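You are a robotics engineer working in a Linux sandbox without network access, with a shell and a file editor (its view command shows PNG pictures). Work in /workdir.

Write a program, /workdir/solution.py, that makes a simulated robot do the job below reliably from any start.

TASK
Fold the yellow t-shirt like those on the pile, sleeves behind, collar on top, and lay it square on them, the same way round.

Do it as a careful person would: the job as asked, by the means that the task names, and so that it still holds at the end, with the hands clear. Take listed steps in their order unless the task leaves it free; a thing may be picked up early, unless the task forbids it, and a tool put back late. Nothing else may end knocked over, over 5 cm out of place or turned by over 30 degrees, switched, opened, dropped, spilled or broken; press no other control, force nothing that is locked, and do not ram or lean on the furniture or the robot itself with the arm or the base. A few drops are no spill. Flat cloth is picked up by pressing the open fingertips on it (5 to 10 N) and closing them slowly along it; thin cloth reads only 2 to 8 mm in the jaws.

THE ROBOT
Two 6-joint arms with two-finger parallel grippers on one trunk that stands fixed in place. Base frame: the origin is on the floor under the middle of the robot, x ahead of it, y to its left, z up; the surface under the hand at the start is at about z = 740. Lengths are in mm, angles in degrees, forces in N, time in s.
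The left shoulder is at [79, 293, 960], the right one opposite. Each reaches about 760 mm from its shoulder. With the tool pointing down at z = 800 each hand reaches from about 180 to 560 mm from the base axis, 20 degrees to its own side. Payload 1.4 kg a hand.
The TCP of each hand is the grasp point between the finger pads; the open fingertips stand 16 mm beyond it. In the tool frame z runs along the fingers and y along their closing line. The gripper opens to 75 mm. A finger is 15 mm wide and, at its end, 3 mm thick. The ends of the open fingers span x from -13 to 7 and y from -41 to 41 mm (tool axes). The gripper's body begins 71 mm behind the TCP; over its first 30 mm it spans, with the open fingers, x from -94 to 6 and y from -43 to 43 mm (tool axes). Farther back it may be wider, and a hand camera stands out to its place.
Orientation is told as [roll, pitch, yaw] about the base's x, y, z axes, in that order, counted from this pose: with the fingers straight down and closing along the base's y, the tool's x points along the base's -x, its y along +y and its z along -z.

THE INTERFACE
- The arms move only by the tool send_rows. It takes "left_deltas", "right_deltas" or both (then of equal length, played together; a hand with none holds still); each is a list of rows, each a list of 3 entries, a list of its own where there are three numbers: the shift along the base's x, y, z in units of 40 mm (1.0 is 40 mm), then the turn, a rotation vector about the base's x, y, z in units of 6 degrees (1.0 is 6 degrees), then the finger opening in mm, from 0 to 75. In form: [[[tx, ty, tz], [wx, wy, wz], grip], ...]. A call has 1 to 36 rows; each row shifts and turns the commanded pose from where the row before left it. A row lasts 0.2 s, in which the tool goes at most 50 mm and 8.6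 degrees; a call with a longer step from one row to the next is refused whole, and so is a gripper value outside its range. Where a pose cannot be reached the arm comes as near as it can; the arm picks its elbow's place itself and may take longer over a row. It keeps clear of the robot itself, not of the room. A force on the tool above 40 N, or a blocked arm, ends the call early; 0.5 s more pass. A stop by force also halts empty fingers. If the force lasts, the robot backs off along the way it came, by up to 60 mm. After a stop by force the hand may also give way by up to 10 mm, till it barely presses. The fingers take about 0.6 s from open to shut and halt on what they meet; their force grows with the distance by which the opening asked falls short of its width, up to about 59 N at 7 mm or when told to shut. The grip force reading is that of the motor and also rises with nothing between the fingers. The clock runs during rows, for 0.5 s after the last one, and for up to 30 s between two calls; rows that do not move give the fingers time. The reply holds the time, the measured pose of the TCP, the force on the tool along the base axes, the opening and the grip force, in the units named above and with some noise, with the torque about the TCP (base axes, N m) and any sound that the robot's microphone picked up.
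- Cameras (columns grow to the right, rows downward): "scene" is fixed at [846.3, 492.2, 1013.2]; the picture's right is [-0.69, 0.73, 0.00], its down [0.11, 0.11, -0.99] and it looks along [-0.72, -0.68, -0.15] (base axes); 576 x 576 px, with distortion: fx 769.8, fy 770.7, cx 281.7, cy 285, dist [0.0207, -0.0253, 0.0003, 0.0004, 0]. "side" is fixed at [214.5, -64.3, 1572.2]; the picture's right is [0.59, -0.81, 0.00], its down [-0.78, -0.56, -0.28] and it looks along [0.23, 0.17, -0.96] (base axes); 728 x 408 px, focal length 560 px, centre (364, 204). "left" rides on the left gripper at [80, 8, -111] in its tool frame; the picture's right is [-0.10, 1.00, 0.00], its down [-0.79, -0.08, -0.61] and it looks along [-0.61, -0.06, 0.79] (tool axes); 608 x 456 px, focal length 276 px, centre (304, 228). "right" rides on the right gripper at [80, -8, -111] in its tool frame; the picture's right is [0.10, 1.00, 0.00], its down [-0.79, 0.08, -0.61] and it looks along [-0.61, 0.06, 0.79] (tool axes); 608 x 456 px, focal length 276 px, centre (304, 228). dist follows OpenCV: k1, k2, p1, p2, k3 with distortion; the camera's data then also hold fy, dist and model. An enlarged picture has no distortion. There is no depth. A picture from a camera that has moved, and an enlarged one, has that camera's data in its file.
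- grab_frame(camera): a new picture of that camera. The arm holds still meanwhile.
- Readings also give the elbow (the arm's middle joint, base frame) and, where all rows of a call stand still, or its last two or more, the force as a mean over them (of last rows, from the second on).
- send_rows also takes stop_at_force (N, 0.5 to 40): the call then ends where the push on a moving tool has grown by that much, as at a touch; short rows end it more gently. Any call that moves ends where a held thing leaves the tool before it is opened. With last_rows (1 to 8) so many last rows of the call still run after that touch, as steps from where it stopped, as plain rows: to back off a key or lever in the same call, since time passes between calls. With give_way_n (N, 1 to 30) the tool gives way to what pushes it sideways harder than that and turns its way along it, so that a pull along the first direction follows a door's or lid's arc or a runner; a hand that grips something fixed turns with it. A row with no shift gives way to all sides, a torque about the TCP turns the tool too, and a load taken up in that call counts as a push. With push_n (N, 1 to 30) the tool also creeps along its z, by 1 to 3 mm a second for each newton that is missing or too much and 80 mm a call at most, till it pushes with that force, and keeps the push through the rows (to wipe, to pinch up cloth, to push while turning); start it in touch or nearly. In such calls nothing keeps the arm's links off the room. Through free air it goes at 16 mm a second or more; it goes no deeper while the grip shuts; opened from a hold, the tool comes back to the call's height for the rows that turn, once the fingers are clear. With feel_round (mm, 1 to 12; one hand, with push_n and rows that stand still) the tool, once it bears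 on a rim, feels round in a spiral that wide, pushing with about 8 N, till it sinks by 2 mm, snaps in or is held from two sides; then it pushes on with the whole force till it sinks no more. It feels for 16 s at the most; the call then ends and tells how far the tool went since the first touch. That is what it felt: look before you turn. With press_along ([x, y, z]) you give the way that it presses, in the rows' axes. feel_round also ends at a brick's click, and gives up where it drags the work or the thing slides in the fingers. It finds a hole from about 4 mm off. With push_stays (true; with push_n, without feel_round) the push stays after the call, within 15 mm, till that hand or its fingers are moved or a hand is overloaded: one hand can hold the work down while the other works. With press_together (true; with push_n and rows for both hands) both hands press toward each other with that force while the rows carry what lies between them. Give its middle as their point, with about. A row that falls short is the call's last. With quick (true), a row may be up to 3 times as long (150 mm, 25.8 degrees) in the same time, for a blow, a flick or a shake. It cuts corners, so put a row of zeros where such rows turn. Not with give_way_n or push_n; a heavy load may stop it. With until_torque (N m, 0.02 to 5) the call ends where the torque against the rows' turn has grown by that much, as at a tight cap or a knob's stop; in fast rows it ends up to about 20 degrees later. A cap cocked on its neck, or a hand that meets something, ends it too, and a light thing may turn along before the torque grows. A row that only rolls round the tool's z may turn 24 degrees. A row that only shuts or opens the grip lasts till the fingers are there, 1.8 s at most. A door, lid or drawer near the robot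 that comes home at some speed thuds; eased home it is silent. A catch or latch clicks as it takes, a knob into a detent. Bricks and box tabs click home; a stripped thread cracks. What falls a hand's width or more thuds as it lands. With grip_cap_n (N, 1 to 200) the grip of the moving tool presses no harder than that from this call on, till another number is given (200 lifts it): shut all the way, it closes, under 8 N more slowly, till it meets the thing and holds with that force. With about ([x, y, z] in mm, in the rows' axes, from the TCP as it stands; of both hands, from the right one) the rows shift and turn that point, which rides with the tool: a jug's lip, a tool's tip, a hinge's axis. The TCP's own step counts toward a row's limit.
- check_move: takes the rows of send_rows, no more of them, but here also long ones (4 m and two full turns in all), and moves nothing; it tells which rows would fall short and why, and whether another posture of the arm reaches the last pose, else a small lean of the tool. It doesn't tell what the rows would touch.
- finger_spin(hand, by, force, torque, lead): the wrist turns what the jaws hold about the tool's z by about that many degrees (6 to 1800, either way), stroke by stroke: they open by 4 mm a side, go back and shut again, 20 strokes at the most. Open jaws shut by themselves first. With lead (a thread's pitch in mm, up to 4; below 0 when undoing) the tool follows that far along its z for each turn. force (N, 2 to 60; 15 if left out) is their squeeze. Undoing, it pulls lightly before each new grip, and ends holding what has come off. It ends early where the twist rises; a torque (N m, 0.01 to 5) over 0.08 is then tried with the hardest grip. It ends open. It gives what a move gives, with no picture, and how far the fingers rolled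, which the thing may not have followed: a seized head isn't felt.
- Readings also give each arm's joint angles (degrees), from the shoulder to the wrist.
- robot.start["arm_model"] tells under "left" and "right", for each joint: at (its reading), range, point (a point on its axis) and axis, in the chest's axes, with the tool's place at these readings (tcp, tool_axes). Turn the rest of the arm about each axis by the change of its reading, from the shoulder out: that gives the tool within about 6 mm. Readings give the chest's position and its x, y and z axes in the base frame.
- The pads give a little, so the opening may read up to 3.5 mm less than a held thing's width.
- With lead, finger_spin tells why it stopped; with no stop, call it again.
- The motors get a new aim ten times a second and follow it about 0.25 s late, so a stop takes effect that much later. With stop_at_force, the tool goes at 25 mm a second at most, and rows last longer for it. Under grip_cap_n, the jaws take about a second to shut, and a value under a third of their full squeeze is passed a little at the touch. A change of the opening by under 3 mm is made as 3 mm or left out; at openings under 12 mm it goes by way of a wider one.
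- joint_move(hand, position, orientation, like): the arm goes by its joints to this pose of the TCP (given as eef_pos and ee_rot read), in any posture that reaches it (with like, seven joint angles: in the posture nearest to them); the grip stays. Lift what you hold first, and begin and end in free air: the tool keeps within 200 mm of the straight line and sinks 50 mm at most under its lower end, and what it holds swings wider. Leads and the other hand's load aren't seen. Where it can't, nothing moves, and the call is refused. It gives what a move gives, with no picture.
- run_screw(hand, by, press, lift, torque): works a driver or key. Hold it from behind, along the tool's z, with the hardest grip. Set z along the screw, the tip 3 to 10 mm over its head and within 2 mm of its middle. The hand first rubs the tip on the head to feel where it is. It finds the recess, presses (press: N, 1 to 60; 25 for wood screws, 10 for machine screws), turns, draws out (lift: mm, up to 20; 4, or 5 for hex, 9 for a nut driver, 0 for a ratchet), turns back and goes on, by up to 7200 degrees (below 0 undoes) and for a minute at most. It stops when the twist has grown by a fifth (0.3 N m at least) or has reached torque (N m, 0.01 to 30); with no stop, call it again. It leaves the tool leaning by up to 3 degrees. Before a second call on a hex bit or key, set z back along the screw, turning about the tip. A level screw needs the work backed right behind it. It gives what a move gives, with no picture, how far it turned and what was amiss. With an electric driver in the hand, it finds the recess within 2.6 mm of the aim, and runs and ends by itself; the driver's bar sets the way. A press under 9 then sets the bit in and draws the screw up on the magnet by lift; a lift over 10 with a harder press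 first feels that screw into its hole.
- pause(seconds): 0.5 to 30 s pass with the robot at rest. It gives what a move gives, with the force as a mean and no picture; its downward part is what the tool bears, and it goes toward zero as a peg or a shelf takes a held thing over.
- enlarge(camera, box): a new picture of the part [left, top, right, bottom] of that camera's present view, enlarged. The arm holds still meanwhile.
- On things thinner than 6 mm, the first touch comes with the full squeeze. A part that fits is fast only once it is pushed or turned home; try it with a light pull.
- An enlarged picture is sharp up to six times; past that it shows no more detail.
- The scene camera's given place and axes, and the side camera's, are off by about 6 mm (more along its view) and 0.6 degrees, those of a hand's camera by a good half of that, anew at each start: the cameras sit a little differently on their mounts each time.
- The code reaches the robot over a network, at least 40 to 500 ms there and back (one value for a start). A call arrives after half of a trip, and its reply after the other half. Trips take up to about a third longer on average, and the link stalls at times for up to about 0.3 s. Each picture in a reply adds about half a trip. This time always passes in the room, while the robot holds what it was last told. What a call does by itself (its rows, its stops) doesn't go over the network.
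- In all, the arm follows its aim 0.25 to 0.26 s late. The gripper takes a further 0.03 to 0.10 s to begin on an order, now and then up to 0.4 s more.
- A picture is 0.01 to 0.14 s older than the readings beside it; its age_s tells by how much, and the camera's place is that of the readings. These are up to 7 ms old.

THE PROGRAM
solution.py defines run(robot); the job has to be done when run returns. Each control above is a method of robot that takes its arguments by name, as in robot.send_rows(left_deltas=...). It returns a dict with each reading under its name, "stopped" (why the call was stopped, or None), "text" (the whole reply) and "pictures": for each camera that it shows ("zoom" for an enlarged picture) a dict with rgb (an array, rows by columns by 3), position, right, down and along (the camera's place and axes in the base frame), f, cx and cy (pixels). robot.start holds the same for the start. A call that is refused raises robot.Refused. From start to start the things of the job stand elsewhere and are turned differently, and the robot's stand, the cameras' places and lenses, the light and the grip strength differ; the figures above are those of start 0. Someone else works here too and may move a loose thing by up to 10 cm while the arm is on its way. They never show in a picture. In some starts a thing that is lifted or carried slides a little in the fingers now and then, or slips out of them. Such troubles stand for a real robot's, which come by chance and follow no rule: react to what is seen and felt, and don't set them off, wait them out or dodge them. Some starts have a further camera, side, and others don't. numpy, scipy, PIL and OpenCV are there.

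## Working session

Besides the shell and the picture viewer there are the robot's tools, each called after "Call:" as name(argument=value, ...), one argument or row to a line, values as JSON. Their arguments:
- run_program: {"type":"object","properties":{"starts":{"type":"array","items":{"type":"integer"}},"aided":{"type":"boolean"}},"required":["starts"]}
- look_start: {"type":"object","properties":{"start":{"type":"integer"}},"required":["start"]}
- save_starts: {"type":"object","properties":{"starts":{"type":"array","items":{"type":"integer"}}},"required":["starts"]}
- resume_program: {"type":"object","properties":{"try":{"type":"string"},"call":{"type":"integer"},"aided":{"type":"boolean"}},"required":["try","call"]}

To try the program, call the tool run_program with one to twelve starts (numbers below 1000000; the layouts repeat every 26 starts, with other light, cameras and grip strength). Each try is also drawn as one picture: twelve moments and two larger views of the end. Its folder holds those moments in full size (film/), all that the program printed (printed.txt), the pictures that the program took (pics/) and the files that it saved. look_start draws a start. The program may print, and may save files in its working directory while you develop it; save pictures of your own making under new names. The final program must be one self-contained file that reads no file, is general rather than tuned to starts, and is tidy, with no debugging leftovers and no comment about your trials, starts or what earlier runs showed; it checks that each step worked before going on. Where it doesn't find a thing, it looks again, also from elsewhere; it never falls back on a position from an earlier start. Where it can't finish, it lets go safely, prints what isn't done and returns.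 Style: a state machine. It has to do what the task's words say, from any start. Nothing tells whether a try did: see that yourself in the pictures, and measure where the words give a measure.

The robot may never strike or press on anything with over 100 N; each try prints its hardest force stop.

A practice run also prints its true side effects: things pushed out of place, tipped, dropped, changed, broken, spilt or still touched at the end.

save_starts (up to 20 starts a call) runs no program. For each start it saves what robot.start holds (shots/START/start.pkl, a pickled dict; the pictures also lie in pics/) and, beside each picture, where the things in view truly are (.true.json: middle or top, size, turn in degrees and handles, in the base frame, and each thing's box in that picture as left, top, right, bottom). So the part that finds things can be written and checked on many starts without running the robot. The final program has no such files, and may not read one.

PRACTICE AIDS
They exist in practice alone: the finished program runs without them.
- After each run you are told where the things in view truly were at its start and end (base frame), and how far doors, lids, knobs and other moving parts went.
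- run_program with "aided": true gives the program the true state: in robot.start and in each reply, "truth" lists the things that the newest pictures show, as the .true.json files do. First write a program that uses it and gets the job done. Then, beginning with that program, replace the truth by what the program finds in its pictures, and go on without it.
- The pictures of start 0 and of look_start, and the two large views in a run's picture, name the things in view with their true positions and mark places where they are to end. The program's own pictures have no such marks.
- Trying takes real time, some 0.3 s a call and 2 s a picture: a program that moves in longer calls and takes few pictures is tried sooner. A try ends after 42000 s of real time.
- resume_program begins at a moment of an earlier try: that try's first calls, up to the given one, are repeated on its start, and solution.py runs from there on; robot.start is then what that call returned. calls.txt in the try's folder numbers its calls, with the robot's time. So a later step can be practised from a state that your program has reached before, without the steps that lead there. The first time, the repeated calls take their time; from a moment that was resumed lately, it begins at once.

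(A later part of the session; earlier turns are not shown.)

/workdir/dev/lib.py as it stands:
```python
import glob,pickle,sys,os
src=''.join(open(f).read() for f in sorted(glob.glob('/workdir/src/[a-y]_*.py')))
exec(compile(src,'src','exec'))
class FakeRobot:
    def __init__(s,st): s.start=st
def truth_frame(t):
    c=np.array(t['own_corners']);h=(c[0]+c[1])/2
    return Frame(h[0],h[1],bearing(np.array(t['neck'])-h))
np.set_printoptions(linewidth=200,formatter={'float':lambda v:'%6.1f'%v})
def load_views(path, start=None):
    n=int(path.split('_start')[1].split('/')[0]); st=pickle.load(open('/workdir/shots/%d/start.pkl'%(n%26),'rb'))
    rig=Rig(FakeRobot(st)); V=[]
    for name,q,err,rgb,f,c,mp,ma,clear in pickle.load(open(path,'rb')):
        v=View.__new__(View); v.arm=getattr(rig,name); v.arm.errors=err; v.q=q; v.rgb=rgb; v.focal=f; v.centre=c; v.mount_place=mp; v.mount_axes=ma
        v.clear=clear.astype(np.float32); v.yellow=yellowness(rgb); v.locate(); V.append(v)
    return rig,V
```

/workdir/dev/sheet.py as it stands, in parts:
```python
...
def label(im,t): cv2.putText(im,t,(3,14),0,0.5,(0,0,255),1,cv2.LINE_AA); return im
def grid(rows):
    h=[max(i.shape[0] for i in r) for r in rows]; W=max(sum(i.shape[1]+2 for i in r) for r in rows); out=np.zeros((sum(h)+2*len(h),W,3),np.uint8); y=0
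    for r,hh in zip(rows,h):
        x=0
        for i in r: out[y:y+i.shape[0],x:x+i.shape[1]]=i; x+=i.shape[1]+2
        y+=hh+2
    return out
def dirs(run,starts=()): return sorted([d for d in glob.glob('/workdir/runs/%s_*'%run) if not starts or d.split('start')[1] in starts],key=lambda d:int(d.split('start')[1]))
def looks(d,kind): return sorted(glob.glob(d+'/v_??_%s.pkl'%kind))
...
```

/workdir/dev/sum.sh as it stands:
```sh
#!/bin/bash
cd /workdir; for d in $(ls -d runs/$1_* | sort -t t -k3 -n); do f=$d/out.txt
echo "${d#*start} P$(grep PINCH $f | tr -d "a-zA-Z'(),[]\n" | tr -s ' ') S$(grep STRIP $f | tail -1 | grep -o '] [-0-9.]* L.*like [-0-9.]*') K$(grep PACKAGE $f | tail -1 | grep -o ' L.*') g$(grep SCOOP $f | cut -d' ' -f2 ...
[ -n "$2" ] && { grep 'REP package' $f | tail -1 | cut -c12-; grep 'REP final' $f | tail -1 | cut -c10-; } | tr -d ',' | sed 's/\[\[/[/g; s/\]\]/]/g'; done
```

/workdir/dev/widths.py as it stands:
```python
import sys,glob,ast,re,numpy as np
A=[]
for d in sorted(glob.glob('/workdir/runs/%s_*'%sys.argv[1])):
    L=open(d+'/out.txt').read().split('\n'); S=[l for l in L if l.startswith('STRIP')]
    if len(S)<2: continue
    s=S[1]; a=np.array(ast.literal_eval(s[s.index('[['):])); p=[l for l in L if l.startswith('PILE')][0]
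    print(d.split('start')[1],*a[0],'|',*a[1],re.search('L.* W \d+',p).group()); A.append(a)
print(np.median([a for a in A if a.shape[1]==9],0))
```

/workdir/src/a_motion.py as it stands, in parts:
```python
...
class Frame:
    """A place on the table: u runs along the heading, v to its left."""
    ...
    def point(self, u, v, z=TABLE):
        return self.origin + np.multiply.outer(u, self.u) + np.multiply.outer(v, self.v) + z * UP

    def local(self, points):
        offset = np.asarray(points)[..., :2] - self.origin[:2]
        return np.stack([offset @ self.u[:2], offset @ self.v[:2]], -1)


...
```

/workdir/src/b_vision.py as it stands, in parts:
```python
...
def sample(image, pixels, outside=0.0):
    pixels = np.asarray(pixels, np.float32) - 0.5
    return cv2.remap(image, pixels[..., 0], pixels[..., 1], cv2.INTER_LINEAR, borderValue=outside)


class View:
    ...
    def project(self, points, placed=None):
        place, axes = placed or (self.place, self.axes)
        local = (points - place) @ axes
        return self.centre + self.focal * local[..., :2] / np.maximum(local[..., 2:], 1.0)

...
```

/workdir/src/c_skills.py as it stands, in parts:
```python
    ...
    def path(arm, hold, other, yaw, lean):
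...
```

Call:
run_program(
  starts=[2600,2603,2607,2614,2617,2620,2627,2631,2635,2638,2645,2650],
)

```text
start 2600: the program ran to its end; ended at 289 s after 250 calls; force stops 0; side effects: none; picture: runs/035_start2600/film.png
truly, at the start (base frame, mm): yellow t-shirt middle [519.0, 19.0, 742.0], its own corners (two of the hem, then the upper outer ends) [[313.0, -179.0, 742.0], [266.0, 151.0, 742.0], [597.0, 285.0, 743.0], [668.0, -215.0, 743.0]], the middle of its top edge [720.0, 47.0, 742.0], 100% lying open; folded yellow t-shirt middle [456.0, -316.0, 792.0], turned -99.0 degrees; folded yellow t-shirt middle [458.0, -329.0, 771.0], turned -98.0 degrees; folded yellow t-shirt middle [464.0, -325.0, 750.0], turned -100.0 degrees
truly, at the end (base frame, mm): yellow t-shirt middle [441.0, -312.0, 815.0], its own corners (two of the hem, then the upper outer ends) [[525.0, -289.0, 812.0], [500.0, -397.0, 817.0], [470.0, -300.0, 807.0], [458.0, -344.0, 814.0]], the middle of its top edge [553.0, -329.0, 804.0], 29% lying open; folded yellow t-shirt middle [456.0, -316.0, 792.0], turned -99.0 degrees; folded yellow t-shirt middle [458.0, -329.0, 771.0], turned -98.0 degrees; folded yellow t-shirt middle [464.0, -325.0, 750.0], turned -100.0 degrees
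The shirt lies folded on the pile.

start 2603: the program ran to its end; ended at 290 s after 252 calls; force stops 0; side effects: none; picture: runs/035_start2603/film.png
truly, at the start (base frame, mm): yellow t-shirt middle [415.0, -22.0, 742.0], its own corners (two of the hem, then the upper outer ends) [[170.0, -168.0, 742.0], [198.0, 164.0, 742.0], [551.0, 220.0, 743.0], [508.0, -283.0, 743.0]], the middle of its top edge [617.0, -38.0, 742.0], 100% lying open; folded yellow t-shirt middle [382.0, -492.0, 792.0], turned -72.0 degrees; folded yellow t-shirt middle [388.0, -497.0, 771.0], turned -71.0 degrees; folded yellow t-shirt middle [391.0, -488.0, 750.0], turned -73.0 degrees
truly, at the end (base frame, mm): yellow t-shirt middle [372.0, -505.0, 816.0], its own corners (two of the hem, then the upper outer ends) [[444.0, -456.0, 812.0], [460.0, -501.0, 817.0], [388.0, -453.0, 813.0], [415.0, -541.0, 818.0]], the middle of its top edge [477.0, -467.0, 804.0], 27% lying open; folded yellow t-shirt middle [381.0, -493.0, 792.0], turned -71.0 degrees; folded yellow t-shirt middle [388.0, -498.0, 771.0], turned -71.0 degrees; folded yellow t-shirt middle [391.0, -488.0, 750.0], turned -73.0 degrees
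The shirt lies folded on the pile.

start 2607: the program ran to its end; ended at 287 s after 253 calls; force stops 0; side effects: none; picture: runs/035_start2607/film.png
truly, at the start (base frame, mm): yellow t-shirt middle [489.0, -36.0, 742.0], its own corners (two of the hem, then the upper outer ends) [[241.0, -177.0, 742.0], [276.0, 154.0, 742.0], [630.0, 203.0, 743.0], [577.0, -299.0, 743.0]], the middle of its top edge [691.0, -57.0, 742.0], 100% lying open; folded yellow t-shirt middle [344.0, -413.0, 792.0], turned -75.0 degrees; folded yellow t-shirt middle [351.0, -417.0, 771.0], turned -74.0 degrees; folded yellow t-shirt middle [355.0, -407.0, 750.0], turned -77.0 degrees
truly, at the end (base frame, mm): yellow t-shirt middle [333.0, -417.0, 816.0], its own corners (two of the hem, then the upper outer ends) [[402.0, -363.0, 816.0], [418.0, -418.0, 815.0], [331.0, -385.0, 811.0], [368.0, -432.0, 818.0]], the middle of its top edge [435.0, -396.0, 806.0], 28% lying open; folded yellow t-shirt middle [344.0, -413.0, 792.0], turned -75.0 degrees; folded yellow t-shirt middle [351.0, -417.0, 771.0], turned -74.0 degrees; folded yellow t-shirt middle [355.0, -407.0, 750.0], turned -77.0 degrees
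The shirt lies folded on the pile.

start 2614: the program ran to its end; ended at 418 s after 249 calls; force stops 0; side effects: none; picture: runs/035_start2614/film.png
truly, at the start (base frame, mm): yellow t-shirt middle [513.0, 156.0, 742.0], its own corners (two of the hem, then the upper outer ends) [[299.0, -33.0, 742.0], [266.0, 298.0, 742.0], [602.0, 418.0, 743.0], [652.0, -84.0, 743.0]], the middle of its top edge [715.0, 176.0, 742.0], 100% lying open; folded yellow t-shirt middle [519.0, -360.0, 792.0], turned -97.0 degrees; folded yellow t-shirt middle [522.0, -372.0, 771.0], turned -95.0 degrees; folded yellow t-shirt middle [528.0, -368.0, 750.0], turned -98.0 degrees
truly, at the end (base frame, mm): yellow t-shirt middle [503.0, -361.0, 815.0], its own corners (two of the hem, then the upper outer ends) [[604.0, -326.0, 812.0], [594.0, -418.0, 808.0], [521.0, -371.0, 807.0], [526.0, -393.0, 813.0]], the middle of its top edge [607.0, -368.0, 810.0], 28% lying open; folded yellow t-shirt middle [519.0, -361.0, 792.0], turned -97.0 degrees; folded yellow t-shirt middle [522.0, -372.0, 771.0], turned -95.0 degrees; folded yellow t-shirt middle [528.0, -368.0, 750.0], turned -98.0 degrees
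The shirt lies folded on the pile.

start 2617: the program ran to its end; ended at 306 s after 249 calls; force stops 0; side effects: none; picture: runs/035_start2617/film.png
truly, at the start (base frame, mm): yellow t-shirt middle [503.0, 83.0, 742.0], its own corners (two of the hem, then the upper outer ends) [[287.0, -103.0, 742.0], [258.0, 229.0, 742.0], [596.0, 344.0, 743.0], [639.0, -159.0, 743.0]], the middle of its top edge [705.0, 100.0, 742.0], 100% lying open; folded yellow t-shirt middle [433.0, -355.0, 792.0], turned -112.0 degrees; folded yellow t-shirt middle [432.0, -362.0, 771.0], turned -111.0 degrees; folded yellow t-shirt middle [439.0, -357.0, 750.0], turned -114.0 degrees
truly, at the end (base frame, mm): yellow t-shirt middle [419.0, -347.0, 816.0], its own corners (two of the hem, then the upper outer ends) [[497.0, -351.0, 813.0], [458.0, -420.0, 813.0], [473.0, -307.0, 813.0], [426.0, -412.0, 819.0]], the middle of its top edge [508.0, -392.0, 805.0], 27% lying open; folded yellow t-shirt middle [432.0, -356.0, 792.0], turned -112.0 degrees; folded yellow t-shirt middle [432.0, -362.0, 771.0], turned -111.0 degrees; folded yellow t-shirt middle [439.0, -357.0, 750.0], turned -114.0 degrees
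The shirt lies folded on the pile.

start 2620: the program ran to its end; ended at 270 s after 229 calls; force stops 0; side effects: none; picture: runs/035_start2620/film.png
truly, at the start (base frame, mm): yellow t-shirt middle [455.0, 21.0, 742.0], its own corners (two of the hem, then the upper outer ends) [[230.0, -153.0, 742.0], [218.0, 180.0, 742.0], [561.0, 278.0, 743.0], [579.0, -227.0, 743.0]], the middle of its top edge [658.0, 29.0, 742.0], 100% lying open; folded yellow t-shirt middle [406.0, -447.0, 792.0], turned -90.0 degrees; folded yellow t-shirt middle [412.0, -454.0, 771.0], turned -89.0 degrees; folded yellow t-shirt middle [415.0, -449.0, 750.0], turned -92.0 degrees
truly, at the end (base frame, mm): yellow t-shirt middle [396.0, -443.0, 814.0], its own corners (two of the hem, then the upper outer ends) [[482.0, -390.0, 811.0], [486.0, -479.0, 814.0], [408.0, -400.0, 812.0], [432.0, -482.0, 820.0]], the middle of its top edge [506.0, -447.0, 804.0], 28% lying open; folded yellow t-shirt middle [406.0, -448.0, 792.0], turned -90.0 degrees; folded yellow t-shirt middle [412.0, -454.0, 771.0], turned -89.0 degrees; folded yellow t-shirt middle [415.0, -449.0, 750.0], turned -92.0 degrees
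The shirt lies folded on the pile.

start 2627: the program ran to its end; ended at 329 s after 227 calls; force stops 0; side effects: none; picture: runs/035_start2627/film.png
truly, at the start (base frame, mm): yellow t-shirt middle [446.0, 56.0, 742.0], its own corners (two of the hem, then the upper outer ends) [[226.0, -126.0, 742.0], [204.0, 206.0, 742.0], [544.0, 315.0, 743.0], [577.0, -189.0, 743.0]], the middle of its top edge [648.0, 69.0, 742.0], 100% lying open; folded yellow t-shirt middle [297.0, -368.0, 792.0], turned -99.0 degrees; folded yellow t-shirt middle [299.0, -382.0, 771.0], turned -98.0 degrees; folded yellow t-shirt middle [305.0, -378.0, 750.0], turned -101.0 degrees
truly, at the end (base frame, mm): yellow t-shirt middle [289.0, -352.0, 813.0], its own corners (two of the hem, then the upper outer ends) [[380.0, -328.0, 812.0], [360.0, -417.0, 811.0], [314.0, -328.0, 808.0], [298.0, -380.0, 813.0]], the middle of its top edge [401.0, -375.0, 804.0], 30% lying open; folded yellow t-shirt middle [297.0, -368.0, 792.0], turned -99.0 degrees; folded yellow t-shirt middle [299.0, -382.0, 771.0], turned -98.0 degrees; folded yellow t-shirt middle [305.0, -378.0, 750.0], turned -101.0 degrees
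Not done: the folded shirt does not lie square on the pile.

start 2631: the program ran to its end; ended at 295 s after 252 calls; force stops 0; side effects: none; picture: runs/035_start2631/film.png
truly, at the start (base frame, mm): yellow t-shirt middle [464.0, 90.0, 742.0], its own corners (two of the hem, then the upper outer ends) [[223.0, -62.0, 742.0], [243.0, 270.0, 742.0], [594.0, 335.0, 743.0], [563.0, -169.0, 743.0]], the middle of its top edge [667.0, 77.0, 742.0], 100% lying open; folded yellow t-shirt middle [367.0, -347.0, 792.0], turned -96.0 degrees; folded yellow t-shirt middle [370.0, -358.0, 771.0], turned -95.0 degrees; folded yellow t-shirt middle [376.0, -355.0, 750.0], turned -98.0 degrees
truly, at the end (base frame, mm): yellow t-shirt middle [358.0, -333.0, 815.0], its own corners (two of the hem, then the upper outer ends) [[439.0, -308.0, 816.0], [428.0, -372.0, 812.0], [384.0, -317.0, 807.0], [380.0, -367.0, 821.0]], the middle of its top edge [465.0, -359.0, 804.0], 28% lying open; folded yellow t-shirt middle [367.0, -347.0, 792.0], turned -96.0 degrees; folded yellow t-shirt middle [370.0, -358.0, 771.0], turned -95.0 degrees; folded yellow t-shirt middle [376.0, -355.0, 750.0], turned -98.0 degrees
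The shirt lies folded on the pile.

start 2635: the program ran to its end; ended at 297 s after 257 calls; force stops 0; side effects: none; picture: runs/035_start2635/film.png
truly, at the start (base frame, mm): yellow t-shirt middle [453.0, 81.0, 742.0], its own corners (two of the hem, then the upper outer ends) [[288.0, -152.0, 742.0], [180.0, 163.0, 742.0], [479.0, 357.0, 743.0], [644.0, -120.0, 743.0]], the middle of its top edge [644.0, 147.0, 742.0], 100% lying open; folded yellow t-shirt middle [415.0, -349.0, 792.0], turned -107.0 degrees; folded yellow t-shirt middle [415.0, -359.0, 771.0], turned -106.0 degrees; folded yellow t-shirt middle [422.0, -353.0, 750.0], turned -108.0 degrees
truly, at the end (base frame, mm): yellow t-shirt middle [405.0, -341.0, 817.0], its own corners (two of the hem, then the upper outer ends) [[491.0, -330.0, 815.0], [478.0, -395.0, 820.0], [429.0, -314.0, 810.0], [427.0, -388.0, 823.0]], the middle of its top edge [500.0, -386.0, 807.0], 26% lying open; folded yellow t-shirt middle [415.0, -349.0, 792.0], turned -107.0 degrees; folded yellow t-shirt middle [415.0, -359.0, 771.0], turned -106.0 degrees; folded yellow t-shirt middle [422.0, -353.0, 750.0], turned -108.0 degrees
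The shirt lies folded on the pile.

start 2638: the program ran to its end; ended at 336 s after 229 calls; force stops 0; side effects: none; picture: runs/035_start2638/film.png
truly, at the start (base frame, mm): yellow t-shirt middle [498.0, -28.0, 742.0], its own corners (two of the hem, then the upper outer ends) [[225.0, -112.0, 742.0], [331.0, 203.0, 742.0], [687.0, 175.0, 743.0], [527.0, -304.0, 743.0]], the middle of its top edge [690.0, -92.0, 742.0], 100% lying open; folded yellow t-shirt middle [357.0, -497.0, 792.0], turned -101.0 degrees; folded yellow t-shirt middle [358.0, -511.0, 771.0], turned -100.0 degrees; folded yellow t-shirt middle [365.0, -505.0, 750.0], turned -102.0 degrees
truly, at the end (base frame, mm): yellow t-shirt middle [346.0, -487.0, 815.0], its own corners (two of the hem, then the upper outer ends) [[427.0, -464.0, 811.0], [416.0, -539.0, 812.0], [364.0, -473.0, 808.0], [382.0, -528.0, 816.0]], the middle of its top edge [455.0, -510.0, 804.0], 29% lying open; folded yellow t-shirt middle [357.0, -497.0, 792.0], turned -101.0 degrees; folded yellow t-shirt middle [358.0, -511.0, 771.0], turned -100.0 degrees; folded yellow t-shirt middle [365.0, -505.0, 750.0], turned -102.0 degrees
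The shirt lies folded on the pile.

start 2645: the program ran to its end; ended at 371 s after 239 calls; force stops 0; side effects: none; picture: runs/035_start2645/film.png
truly, at the start (base frame, mm): yellow t-shirt middle [496.0, -42.0, 742.0], its own corners (two of the hem, then the upper outer ends) [[243.0, -173.0, 742.0], [291.0, 156.0, 742.0], [646.0, 191.0, 743.0], [573.0, -308.0, 743.0]], the middle of its top edge [697.0, -71.0, 742.0], 100% lying open; folded yellow t-shirt middle [491.0, -580.0, 792.0], turned -74.0 degrees; folded yellow t-shirt middle [497.0, -584.0, 771.0], turned -73.0 degrees; folded yellow t-shirt middle [501.0, -575.0, 750.0], turned -76.0 degrees
truly, at the end (base frame, mm): yellow t-shirt middle [477.0, -583.0, 817.0], its own corners (two of the hem, then the upper outer ends) [[553.0, -508.0, 812.0], [561.0, -582.0, 817.0], [495.0, -591.0, 816.0], [516.0, -631.0, 829.0]], the middle of its top edge [570.0, -545.0, 804.0], 27% lying open; folded yellow t-shirt middle [491.0, -580.0, 792.0], turned -74.0 degrees; folded yellow t-shirt middle [497.0, -584.0, 771.0], turned -73.0 degrees; folded yellow t-shirt middle [501.0, -575.0, 750.0], turned -76.0 degrees
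The shirt lies folded on the pile.

start 2650: the program ran to its end; ended at 323 s after 252 calls; force stops 0; side effects: none; picture: runs/035_start2650/film.png
truly, at the start (base frame, mm): yellow t-shirt middle [505.0, 106.0, 742.0], its own corners (two of the hem, then the upper outer ends) [[291.0, -83.0, 742.0], [258.0, 248.0, 742.0], [594.0, 368.0, 743.0], [644.0, -134.0, 743.0]], the middle of its top edge [707.0, 126.0, 742.0], 100% lying open; folded yellow t-shirt middle [475.0, -348.0, 792.0], turned -101.0 degrees; folded yellow t-shirt middle [477.0, -363.0, 771.0], turned -100.0 degrees; folded yellow t-shirt middle [483.0, -356.0, 750.0], turned -102.0 degrees
truly, at the end (base frame, mm): yellow t-shirt middle [458.0, -337.0, 815.0], its own corners (two of the hem, then the upper outer ends) [[548.0, -306.0, 813.0], [531.0, -384.0, 811.0], [485.0, -320.0, 807.0], [467.0, -358.0, 812.0]], the middle of its top edge [569.0, -360.0, 804.0], 28% lying open; folded yellow t-shirt middle [475.0, -348.0, 792.0], turned -101.0 degrees; folded yellow t-shirt middle [477.0, -363.0, 771.0], turned -100.0 degrees; folded yellow t-shirt middle [483.0, -356.0, 750.0], turned -102.0 degrees
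The shirt lies folded on the pile.
```

```bash
cd /workdir; dev/sum.sh 035; for d in runs/035_*; do echo ${d#*start} $(grep COLLAR $d/out.txt | tail -1) $(grep MISSING $d/out.txt | cut -d' ' -f2); done; sed -i "s/re.search('L.\* W \\\\d+',p).group()/''/" dev/widths.py; python3 dev/widths.py 035 2>/dev/null| tail -2; cat > dev/fin.py <<'E'
"""fin.py RUN kind:i [starts] : left half from the view over the left edge, right half likewise"""
import sys; sys.path.insert(0,'/workdir/dev')
from sheet import *
kind,i=sys.argv[2].split(':'); ims=[]
for d in dirs(sys.argv[1],sys.argv[3:]):
    L=looks(d,kind)
    if not L: continue
    p=L[int(i)]; rig,V=load_views(p)
    l=[l for l in open(d+'/out.txt') if l.startswith('PILE' if kind=='inspect' else 'PACKAGE')][-1 if kind=='inspect' else int(i)]; x=[float(w) for w in re.findall(r'-?\d+\.?\d*',l)]
    z=x[-1]+27 if kind=='inspect' else 766; f=Frame(*x[:3]); us=np.arange(145,-145,-1.); vs=np.arange(135,-135,-1.)
    P=f.point(*np.meshgrid(us,vs,indexing='ij'),z); im=tot=0
    for v in V:
        px=v.project(P); w=(sample(v.clear,px)>.99)*np.exp(-np.abs(f.local(v.place)[1]-vs)[None]/4-abs(f.local(v.place)[0])/8)
        im=im+w[...,None]*sample(v.rgb,px); tot=tot+w
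    im=np.ascontiguousarray((im/np.maximum(tot,1e-200)[...,None]).astype(np.uint8)[...,::-1])
    for (a,b) in ((45,38),(225,38),(45,252),(225,252)): cv2.drawMarker(im,(a,b),(0,0,255),0,8)
    ims.append(label(im,d.split('start')[1]))
cv2.imwrite('/workdir/dev/v.jpg',grid([ims[k:k+6] for k in range(0,len(ims),6)]),[cv2.IMWRITE_JPEG_QUALITY,88])
E
python3 dev/fin.py 035 inspect:-1
```

```text
2600 P 1.9 3.1 2.5 3.1 2.5 2.7 S] 1.8 L 439 W 178 neck -10 like 2.7 K L 220 W 192 neck 7 like 1.8 g7.0 [-2 5] 1 O [3 0 4 16]
2603 P 2.4 2.7 2.4 3.4 3.1 3.1 S] 3.3 L 428 W 174 neck 2 like 0.2 K L 209 W 170 neck 3 like 1.5 g8.2 [-1 1] -1 O [1 0 15 1]
2607 P 2.4 4.8 2.7 3.4 3.1 2.0 S] -1.4 L 436 W 180 neck 7 like 1.1 K L 207 W 184 neck -13 like 2.8 g8.2 [-1 2] -0 O [-3 -0 14 8]
2614 P 2.3 2.9 2.1 3.6 3.4 2.1 S] 3.3 L 441 W 184 neck 3 like 2.8 K L 212 W 198 neck 15 like 0.1 g7.4 [-1 0] -0 O [5 -4 11 7]
2617 P 2.2 2.9 2.9 3.6 2.2 2.5 S] 1.1 L 441 W 174 neck 1 like 2.8 K L 231 W 192 neck 6 like 2.9 g7.2 [-2 1] 0 O [1 -3 4 10]
2620 P 2.4 3.5 2.7 2.8 2.6 3.4 S] -0.9 L 440 W 188 neck 5 like 2.1 K L 211 W 186 neck -7 like 1.6 g7.9 [-1 3] 0 O [-1 3 4 14]
2627 P 2.3 2.7 2.3 3.6 2.7 3.1 S] -0.1 L 441 W 186 neck -4 like 2.9 K L 219 W 202 neck 2 like 1.2 g6.7 [-3 2] -2 O [-3 7 3 27]
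2631 P 2.0 3.2 2.7 3.2 3.1 2.9 S] 1.2 L 440 W 184 neck -3 like 2.7 K L 222 W 186 neck -11 like 1.1 g7.1 [-0 0] 2 O [1 0 2 22]
2635 P 2.3 3.5 2.2 3.7 3.2 2.0 S] 0.4 L 433 W 178 neck 7 like 2.8 K L 212 W 184 neck -9 like 0.7 g7.9 [-1 2] -3 O [-1 1 0 14]
2638 P 3.0 3.0 2.2 3.3 3.3 3.3 S] -2.0 L 445 W 184 neck -1 like 2.5 K L 220 W 186 neck -2 like 1.6 g7.0 [-0 0] 0 O [-1 3 -2 18]
2645 P 2.9 3.2 3.1 2.0 2.4 2.4 S] -0.2 L 441 W 174 neck -9 like 2.3 K L 213 W 178 neck 4 like 2.3 g8.8 [1 6] 3 O [1 -5 8 6]
2650 P 1.4 3.1 3.1 3.6 2.8 2.8 S] 0.4 L 444 W 180 neck 1 like 2.9 K L 225 W 194 neck -2 like 1.5 g7.6 [-3 4] -0 O [9 -1 2 20]
2600 COLLAR 27 8 0.00 0.00 0.00 0.00 0.00
2603 COLLAR 27 8 0.00 0.00 0.00 0.00 0.03
2607 COLLAR 27 4 0.00 0.00 0.00 0.00 0.00
2614 COLLAR 27 8 0.00 0.08 0.00 0.00 0.00
2617 COLLAR 27 8 0.00 0.00 0.00 0.00 0.02
2620 COLLAR 27 4 0.00 0.00 0.00 0.01
2627 COLLAR 27 8 0.00 0.00 0.00 0.01
2631 COLLAR 27 8 0.00 0.00 0.00 0.00 0.00
2635 COLLAR 27 4 0.00 0.00 0.00 0.00 0.00
2638 COLLAR 27 8 0.00 0.00 0.00 0.02
2645 COLLAR 27 8 0.00 0.02 0.00 0.12
2650 COLLAR 27 8 0.00 0.00 0.00 0.00 0.00
[[-90. -89. -89. -91. -91. -89. -91. -90. -87.]
 [ 87.  89.  91.  91.  92.  91.  90.  89.  85.]]
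```

View /workdir/dev/v.jpg

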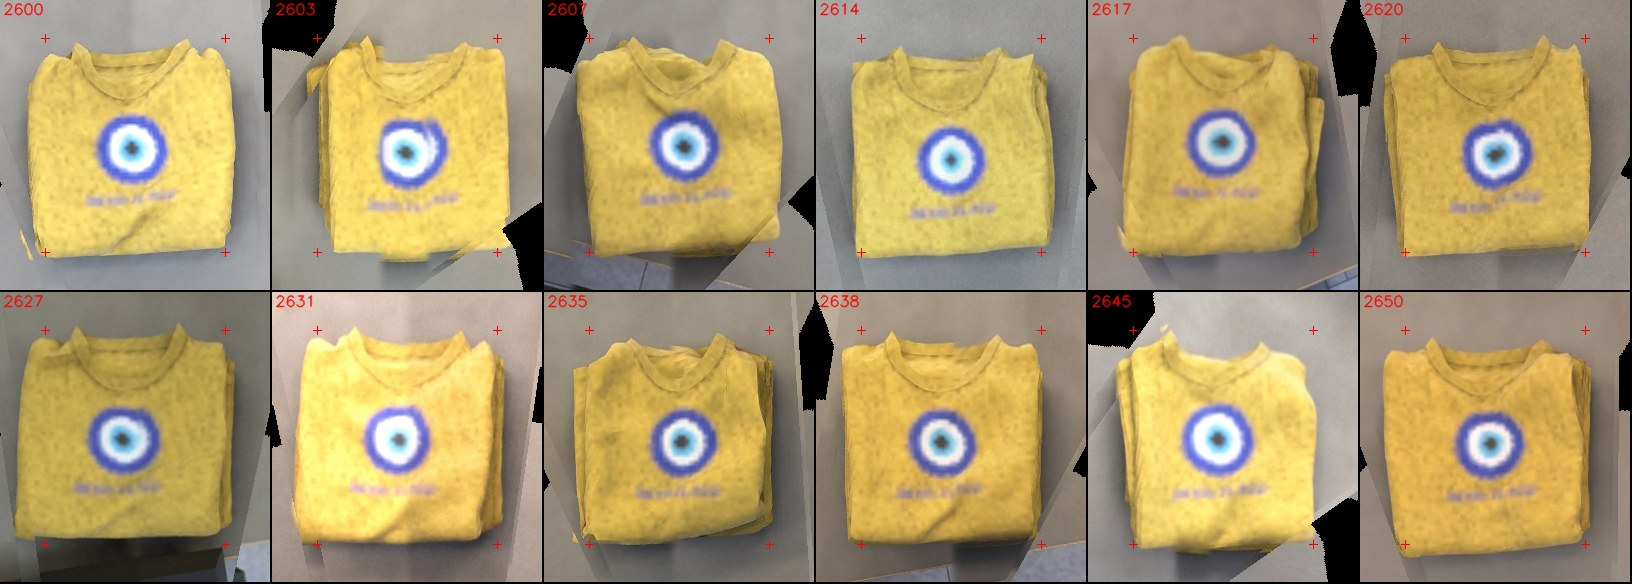

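```bash
cd /workdir && wc -l src/*.py && cat dev/build.sh && cat src/a_motion.py
```

```text
  400 src/a_motion.py
  330 src/b_vision.py
  398 src/c_skills.py
  248 src/d_job.py
 1376 total
#!/bin/bash
# usage: build.sh [variant files]  -> /workdir/solution.py ; without arguments the clean program
cd /workdir
if [ $# -gt 0 ]; then cat src/[a-y]_*.py dev/hook.py "$@" > ${TARGET:-solution.py}; else cat src/[a-y]_*.py > ${TARGET:-solution.py}; fi
python3 -m py_compile ${TARGET:-solution.py}
"""Fold a t-shirt that lies face down and lay it square on the pile beside it."""
from collections import Counter

import cv2
import numpy as np
from scipy.spatial.transform import Rotation

TABLE = 740.0                                   # height of the work surface
UP = np.array([0.0, 0.0, 1.0])
TOOL_DOWN = np.diag([-1.0, 1.0, -1.0])
TIP = np.array([-3.0, 0.0, 16.0])               # between the fingertips, tool axes
JOINTS = [0, 1, 3, 4, 5, 6]                     # the readings that are real joints
STICTION = np.array([0.35, 1.1, 1.0, 1.1, 0.4, 0.7])     # degrees a joint trails its aim
SOFTNESS = np.array([0.72, 0.72, 0.72, 5.7, 5.7, 5.7])   # degrees per N m
CAMERA = np.array([83.0, 0.0, -127.0])          # a hand's camera from the fingertips, tool axes


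class Trouble(Exception):
    """A step could not be carried out as planned."""


# ---------------------------------------------------------------- geometry

def turn(axis, degrees):
    """Rotation matrix about a unit axis."""
    x, y, z = axis
    c, s = np.cos(np.radians(degrees)), np.sin(np.radians(degrees))
    k = 1 - c
    return np.array([[c + x * x * k, x * y * k - z * s, x * z * k + y * s],
                     [y * x * k + z * s, c + y * y * k, y * z * k - x * s],
                     [z * x * k - y * s, z * y * k + x * s, c + z * z * k]])


def rotvec(matrix):
    return Rotation.from_matrix(matrix).as_rotvec(degrees=True)


def from_rotvec(vector):
    angle = np.linalg.norm(vector)
    return turn(vector / angle, angle) if angle > 1e-9 else np.eye(3)


def attitude(roll=0.0, pitch=0.0, yaw=0.0):
    """Tool axes for the robot's own roll, pitch and yaw."""
    return turn(UP, yaw) @ turn((0, 1, 0), pitch) @ turn((1, 0, 0), roll) @ TOOL_DOWN


def heading(degrees):
    return np.array([np.cos(np.radians(degrees)), np.sin(np.radians(degrees)), 0.0])


def bearing(vector):
    return float(np.degrees(np.arctan2(vector[1], vector[0])))


def wrap(degrees):
    return (degrees + 180.0) % 360.0 - 180.0


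def ease(count):
    """Fractions of a motion that starts and ends softly, without the leading zero."""
    t = np.arange(1, count + 1) / count
    return 0.4 * t + 0.6 * (3 - 2 * t) * t * t


class Frame:
    """A place on the table: u runs along the heading, v to its left."""

    def __init__(self, x, y, angle):
        self.origin = np.array([x, y, 0.0])
        self.angle = float(angle)
        self.u, self.v = heading(angle), heading(angle + 90)

    def point(self, u, v, z=TABLE):
        return self.origin + np.multiply.outer(u, self.u) + np.multiply.outer(v, self.v) + z * UP

    def local(self, points):
        offset = np.asarray(points)[..., :2] - self.origin[:2]
        return np.stack([offset @ self.u[:2], offset @ self.v[:2]], -1)


class Pose:
    """Fingertip place, tool axes, finger opening and downward press of one hand."""

    def __init__(self, tip, axes, grip, press=0.0):
        self.tip, self.axes, self.grip, self.press = np.array(tip, float), axes, grip, press

    def but(self, shift=0.0, **changes):
        fields = dict(tip=self.tip + shift, axes=self.axes, grip=self.grip, press=self.press)
        return Pose(**{**fields, **changes})

    def toward(self, other, t):
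        axes = from_rotvec(t * rotvec(other.axes @ self.axes.T)) @ self.axes
        return Pose(self.tip + t * (other.tip - self.tip), axes,
                    self.grip + t * (other.grip - self.grip),
                    self.press + t * (other.press - self.press))


# ---------------------------------------------------------------- the arms

class Arm:
    """Kinematics, calibration and command state of one arm."""

    def __init__(self, name, start):
        model, chest = start["arm_model"][name], np.array(start["chest position"])
        self.name, self.side = name, 1 if name == "left" else -1
        self.zero = np.array(model["at"])[JOINTS]
        self.limits = np.array(model["range"])[JOINTS]
        self.points = np.array(model["point"])[JOINTS] + chest
        axes = np.array(model["axis"])[JOINTS]
        self.axes = axes / np.linalg.norm(axes, axis=1)[:, None]
        self.tcp = np.array(model["tcp"]) + chest
        self.tool = Rotation.from_matrix(np.array(model["tool_axes"]).T).as_matrix()
        self.errors = np.zeros(15)      # joint zeros, camera turn and shift, base shift
        self.read(start)
        self.aim = self.q.copy()        # the joint angles that the robot is commanded to
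        self.trim = np.zeros(6)
        self.goal = self.pose()

    def read(self, reply):
        self.q = np.array(reply[self.name + "_joint angles"])[JOINTS]
        self.gap = reply[self.name + "_finger_gap"]

    def holds(self):
        """Whether there is cloth between the jaws."""
        return self.goal.grip == 0 and 0.6 < self.gap < 25

    def chain(self, q):
        """TCP, tool axes, and every joint's point and axis at these joint angles."""
        rot, shift, points, axes = np.eye(3), np.zeros(3), [], []
        for point, axis, angle in zip(self.points, self.axes, q - self.zero):
            points.append(rot @ point + shift)
            axes.append(rot @ axis)
            step = turn(axis, angle)
            shift = shift + rot @ (point - step @ point)
            rot = rot @ step
        return rot @ self.tcp + shift, rot @ self.tool, np.array(points), np.array(axes)

    def true_chain(self, q, errors=None):
        errors = self.errors if errors is None else errors
        tcp, tool, points, axes = self.chain(q + errors[:6])
        return tcp + errors[12:], tool, points + errors[12:], axes

    def pose(self, q=None):
        tcp, tool, _, _ = self.true_chain(self.q if q is None else q)
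        return Pose(tcp + tool @ TIP, tool, self.gap)

    def solve(self, pose, seed=None, margin=3.5):
        """Joint readings that put the hand at the pose, or None."""
        q = np.array(self.q if seed is None else seed)
        target = pose.tip - pose.axes @ TIP
        low, high = self.limits[:, 0] + margin, self.limits[:, 1] - margin
        low[2] = 20 + margin                    # the elbow is never stretched straight
        for _ in range(40):
            tcp, tool, points, axes = self.true_chain(q)
            miss = np.r_[target - tcp, 200 * np.radians(rotvec(pose.axes @ tool.T))]
            if np.linalg.norm(miss) < 0.3:
                return q
            jacobian = np.c_[np.cross(axes, tcp - points), 200 * axes].T
            step = np.degrees(jacobian.T @ np.linalg.solve(jacobian @ jacobian.T + 100 * np.eye(6), miss))
            moved = np.clip(q + step * min(1.0, 25 / np.abs(step).max()), low, high)
            if np.abs(moved - q).max() < 0.01:
                break
            q = moved
        return None

    def leans(self, tips, yaws, least=0.0):
        """For a path of tips, tool axes that lean about the closing line no more than reach demands."""
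        pitches, q = [least], self.zero
        for tip, yaw in zip(tips, np.broadcast_to(yaws, len(tips))):
            tip = tip + 15 * heading(bearing(tip - self.points[0]))       # reach to spare
            for pitch in np.arange(max(least, pitches[-1] - 4), 62, 2):
                found = self.solve(Pose(tip, attitude(0, -pitch, yaw), 0), q, margin=5)
                if found is not None:
                    break
            else:
                raise Trouble(f"the {self.name} hand does not reach {np.round(tip)}")
            q = found
            pitches.append(pitch)
        steps = np.abs(np.subtract.outer(np.arange(len(tips)), np.arange(len(tips))))
        pitches = (np.array(pitches[1:]) - 3.0 * steps).max(1)
        return [attitude(0, -pitch, yaw) for pitch, yaw in zip(pitches, np.broadcast_to(yaws, len(tips)))]

    def within_reach(self, path, seed=None):
        """The path with the tool tipped away from the shoulder, or toward it, as far as reach demands."""
        def tipped(pose, degrees):
            return pose.but(axes=turn(heading(bearing(pose.tip - self.points[0]) + 90), -degrees) @ pose.axes)
        needs, q = [], self.q if seed is None else seed
        for pose in path:
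            last = needs[-1] if needs else 0
            for degrees in sorted(range(-40, 70, 2), key=lambda d: abs(d - np.sign(last) * max(abs(last) - 4, 0))):
                found = self.solve(tipped(pose, degrees), q, margin=5)
                if found is not None:
                    break
            else:
                raise Trouble(f"the {self.name} hand does not reach {np.round(pose.tip)}")
            q = found
            needs.append(degrees)
        slope = 2.5 * np.abs(np.subtract.outer(np.arange(len(path)), np.arange(len(path))))
        needs = np.maximum(needs - slope, 0).max(1) + np.minimum(needs + slope, 0).min(1)
        return [tipped(pose, degrees) for pose, degrees in zip(path, needs)]

    def aims(self, poses):
        """Joint commands for the poses, with a lead for friction and for the press."""
        q, commands = self.q, []
        drag = np.clip((self.aim - self.q) / STICTION, -1, 1)
        for pose in poses:
            ahead = self.solve(pose, q, margin=1)
            if ahead is None:
                raise Trouble(f"the {self.name} hand does not reach {np.round(pose.tip)}")
            drag = np.clip(drag + (ahead - q) / 0.25, -1, 1)
            q = ahead
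            _, _, points, axes = self.true_chain(q)
            torque = np.cross(axes, pose.tip - points) @ (-pose.press * UP) / 1000
            command = q + STICTION * drag + SOFTNESS * torque + self.trim
            commands.append(np.clip(command, self.limits[:, 0] + 1.5, self.limits[:, 1] - 1.5))
        return commands

    def rows(self, commands, grips):
        """Rows for send_rows, and for each the share that it uses of the longest step allowed."""
        tcp, tool, _, _ = self.chain(self.aim)
        rows, shares = [], []
        for command, grip in zip(commands, grips):
            next_tcp, next_tool, _, _ = self.chain(command)
            shift, spin = next_tcp - tcp, rotvec(next_tool @ tool.T)
            rows.append([(shift / 40).tolist(), (spin / 6).tolist(), float(np.clip(grip, 0, 75))])
            shares.append(max(np.linalg.norm(shift) / 48, np.linalg.norm(spin) / 8.3))
            tcp, tool = next_tcp, next_tool
        return rows, shares


class Rig:
    """Moves both arms along poses given in true coordinates."""

    def __init__(self, robot):
        self.robot = robot
        self.left, self.right = Arm("left", robot.start), Arm("right", robot.start)
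        self.arms = (self.left, self.right)

    def other(self, arm):
        return self.right if arm is self.left else self.left

    def take(self, reply):
        for arm in self.arms:
            arm.read(reply)

    def plan(self, paths):
        """Rows for paths played together; a step that is too long is split."""
        count = max(len(path) for path in paths.values())
        paths = {arm: path + [path[-1]] * (count - len(path)) for arm, path in paths.items()}
        aims = {arm: arm.aims(path) for arm, path in paths.items()}
        shares = [arm.rows(aims[arm], [0] * count)[1] for arm in paths]
        parts = np.ceil(np.max(shares, 0) * 1.02 + 1e-6).astype(int)
        plans = {}
        for arm, path in paths.items():
            commands, grips = [], []
            for before, after, pose, n in zip([arm.aim] + aims[arm], aims[arm], path, parts):
                commands += [before + (after - before) * k / n for k in range(1, n + 1)]
                grips += [pose.grip] * n
            plans[arm] = commands, arm.rows(commands, grips)[0]
        return plans

    def follow(self, paths):
        """Play one list of poses per arm. Raises Trouble where the robot stops or falls short."""
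        plans = self.plan(paths)
        count = len(next(iter(plans.values()))[0])
        for first in range(0, count, 36):
            last = min(first + 36, count)
            deltas = {arm.name + "_deltas": rows[first:last] for arm, (_, rows) in plans.items()}
            reply = self.robot.send_rows(**deltas)
            self.take(reply)
            short = [f"{key}: {reply[key]}" for key in reply if "out of reach" in key]
            if reply["stopped"] or short:
                for arm in paths:
                    arm.aim, arm.trim = arm.q.copy(), np.zeros(6)
                    arm.goal = arm.pose().but(grip=paths[arm][0].grip)
                raise Trouble(str(reply["stopped"] or short[0]))
            for arm, (commands, _) in plans.items():
                arm.aim = commands[last - 1]
        for arm, path in paths.items():
            arm.goal = path[-1]

    def carry(self, paths):
        """Follow paths on which the tools may tip as reach demands."""
        self.follow({arm: arm.within_reach(path) for arm, path in paths.items()})

    def hindrance(self, paths):
        """What keeps the arms from following the paths; nothing if they stay clear of the robot and of each other."""
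        stride = -(-max(len(path) for path in paths.values()) // 35)
        thinned = {arm: path[stride - 1::stride] + path[-1:] for arm, path in paths.items()}
        try:
            deltas = {arm.name + "_deltas": arm.rows(arm.aims(path), [pose.grip for pose in path])[0]
                      for arm, path in thinned.items()}
        except Trouble as trouble:
            return str(trouble)
        verdict = self.robot.check_move(**deltas)["text"]
        return "" if "every row is in reach" in verdict else verdict

    def allows(self, paths):
        return not self.hindrance(paths)

    @staticmethod
    def line(legs, speed=30.0, spin=6.0):
        """Straight paths of equal length, for {arm: (from, to)}; speeds are per row."""
        count = 1
        for start, end in legs.values():
            count = max(count, np.linalg.norm(end.tip - start.tip) / speed,
                        np.linalg.norm(rotvec(end.axes @ start.axes.T)) / spin)
        return {arm: [start.toward(end, t).but(grip=end.grip) for t in ease(int(np.ceil(count)))]
                for arm, (start, end) in legs.items()}

    def route(self, *stations, speed=30.0, spin=6.0):
        """Paths through stations, each a dict of poses by arm."""
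        at = {arm: arm.goal for station in stations for arm in station}
        paths = {arm: [] for arm in at}
        for station in stations:
            legs = {arm: (at[arm], station.get(arm, at[arm])) for arm in at}
            for arm, part in self.line(legs, speed, spin).items():
                paths[arm] += part
            at.update(station)
        return paths

    def go(self, *stations, speed=30.0, spin=6.0):
        self.follow(self.route(*stations, speed=speed, spin=spin))

    def sweep(self, station):
        """Paths to a station through free air, straight in the joints."""
        legs, count = {}, 1
        for arm, pose in station.items():
            start, end = arm.solve(arm.goal, margin=0), arm.solve(pose, arm.zero)
            if end is None:
                raise Trouble(f"the {arm.name} hand does not reach {np.round(pose.tip)}")
            legs[arm] = arm.q if start is None else start, end
            count = max(count, np.linalg.norm(pose.tip - arm.goal.tip) / 36,
                        np.linalg.norm(rotvec(pose.axes @ arm.goal.axes.T)) / 6.3)
        paths = {}
        for arm, (start, end) in legs.items():
            floor = min(arm.goal.tip[2], station[arm].tip[2])
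            poses = [arm.pose(start + t * (end - start)) for t in ease(int(count) + 1)]
            paths[arm] = [pose.but(max(floor - pose.tip[2], 0) * UP, grip=station[arm].grip) for pose in poses]
        return paths

    def tries(self, station):
        """Move to the station if there is a clear way; tells whether there was."""
        for way in (self.sweep, self.route):
            paths = way(station)
            if self.allows(paths):
                self.follow(paths)
                return True
        return False

    def travel(self, station):
        """Bring empty hands to a station: together, or one by one with the other out of the way."""
        station = {arm: arm.within_reach([pose], arm.zero)[0] for arm, pose in station.items()}
        if self.tries(station):
            return
        waiting = [arm for arm in self.arms if not arm.holds()]
        for lift in (0, 0, 40):
            for arm in waiting if lift else ():
                self.tries({arm: arm.within_reach([arm.goal.but(lift * UP)])[0]})
            waiting = [arm for arm in waiting if not self.tries({arm: self.rest(arm)})]
        for arm, pose in station.items():
            if not self.tries({arm: pose}):
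                raise Trouble(f"the {arm.name} hand finds no clear way to {np.round(pose.tip)}")

    @staticmethod
    def rest(arm):
        return Pose((340, arm.side * 250, 945), attitude(), 0)

    def withdraw(self):
        """From any state: open the jaws, lift the hands and bring the arms to rest by their joints."""
        for arm in self.arms:
            lift = np.clip(TABLE + 150 - arm.pose().tip[2], 0, 120)
            rows = [[[0, 0, share * lift / 40], [0, 0, 0], 30] for share in (0, 0.1, 0.2, 0.2, 0.25, 0.25)]
            self.take(self.robot.send_rows(**{arm.name + "_deltas": rows}))
        for arm in self.arms:
            pose = self.rest(arm)
            q = arm.solve(pose, arm.zero)
            tcp, tool, _, _ = arm.chain(q)
            angles = Rotation.from_matrix(tool @ TOOL_DOWN.T).as_euler("xyz", degrees=True)
            try:
                self.take(self.robot.joint_move(hand=arm.name, position=tcp.tolist(), orientation=angles.tolist(),
                                                like=np.insert(q, 2, 0).tolist()))
            except self.robot.Refused:
                q, pose = arm.q.copy(), arm.pose()
            arm.aim, arm.goal = q, pose.but(grip=30)

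    def settle(self, arms):
        """Take out what friction has left between the hands and their goals."""
        for attempt in range(2):
            off = [arm for arm in arms if np.linalg.norm(arm.pose().tip - arm.goal.tip) > 2]
            if not off:
                break
            for arm in off:
                wanted = arm.solve(arm.goal, margin=0)
                if attempt and wanted is not None:
                    arm.trim = np.clip(0.8 * (wanted - arm.q), -1.5, 1.5)
            self.follow({arm: [arm.goal] * 2 for arm in off})
        for arm in arms:
            arm.trim = np.zeros(6)
```

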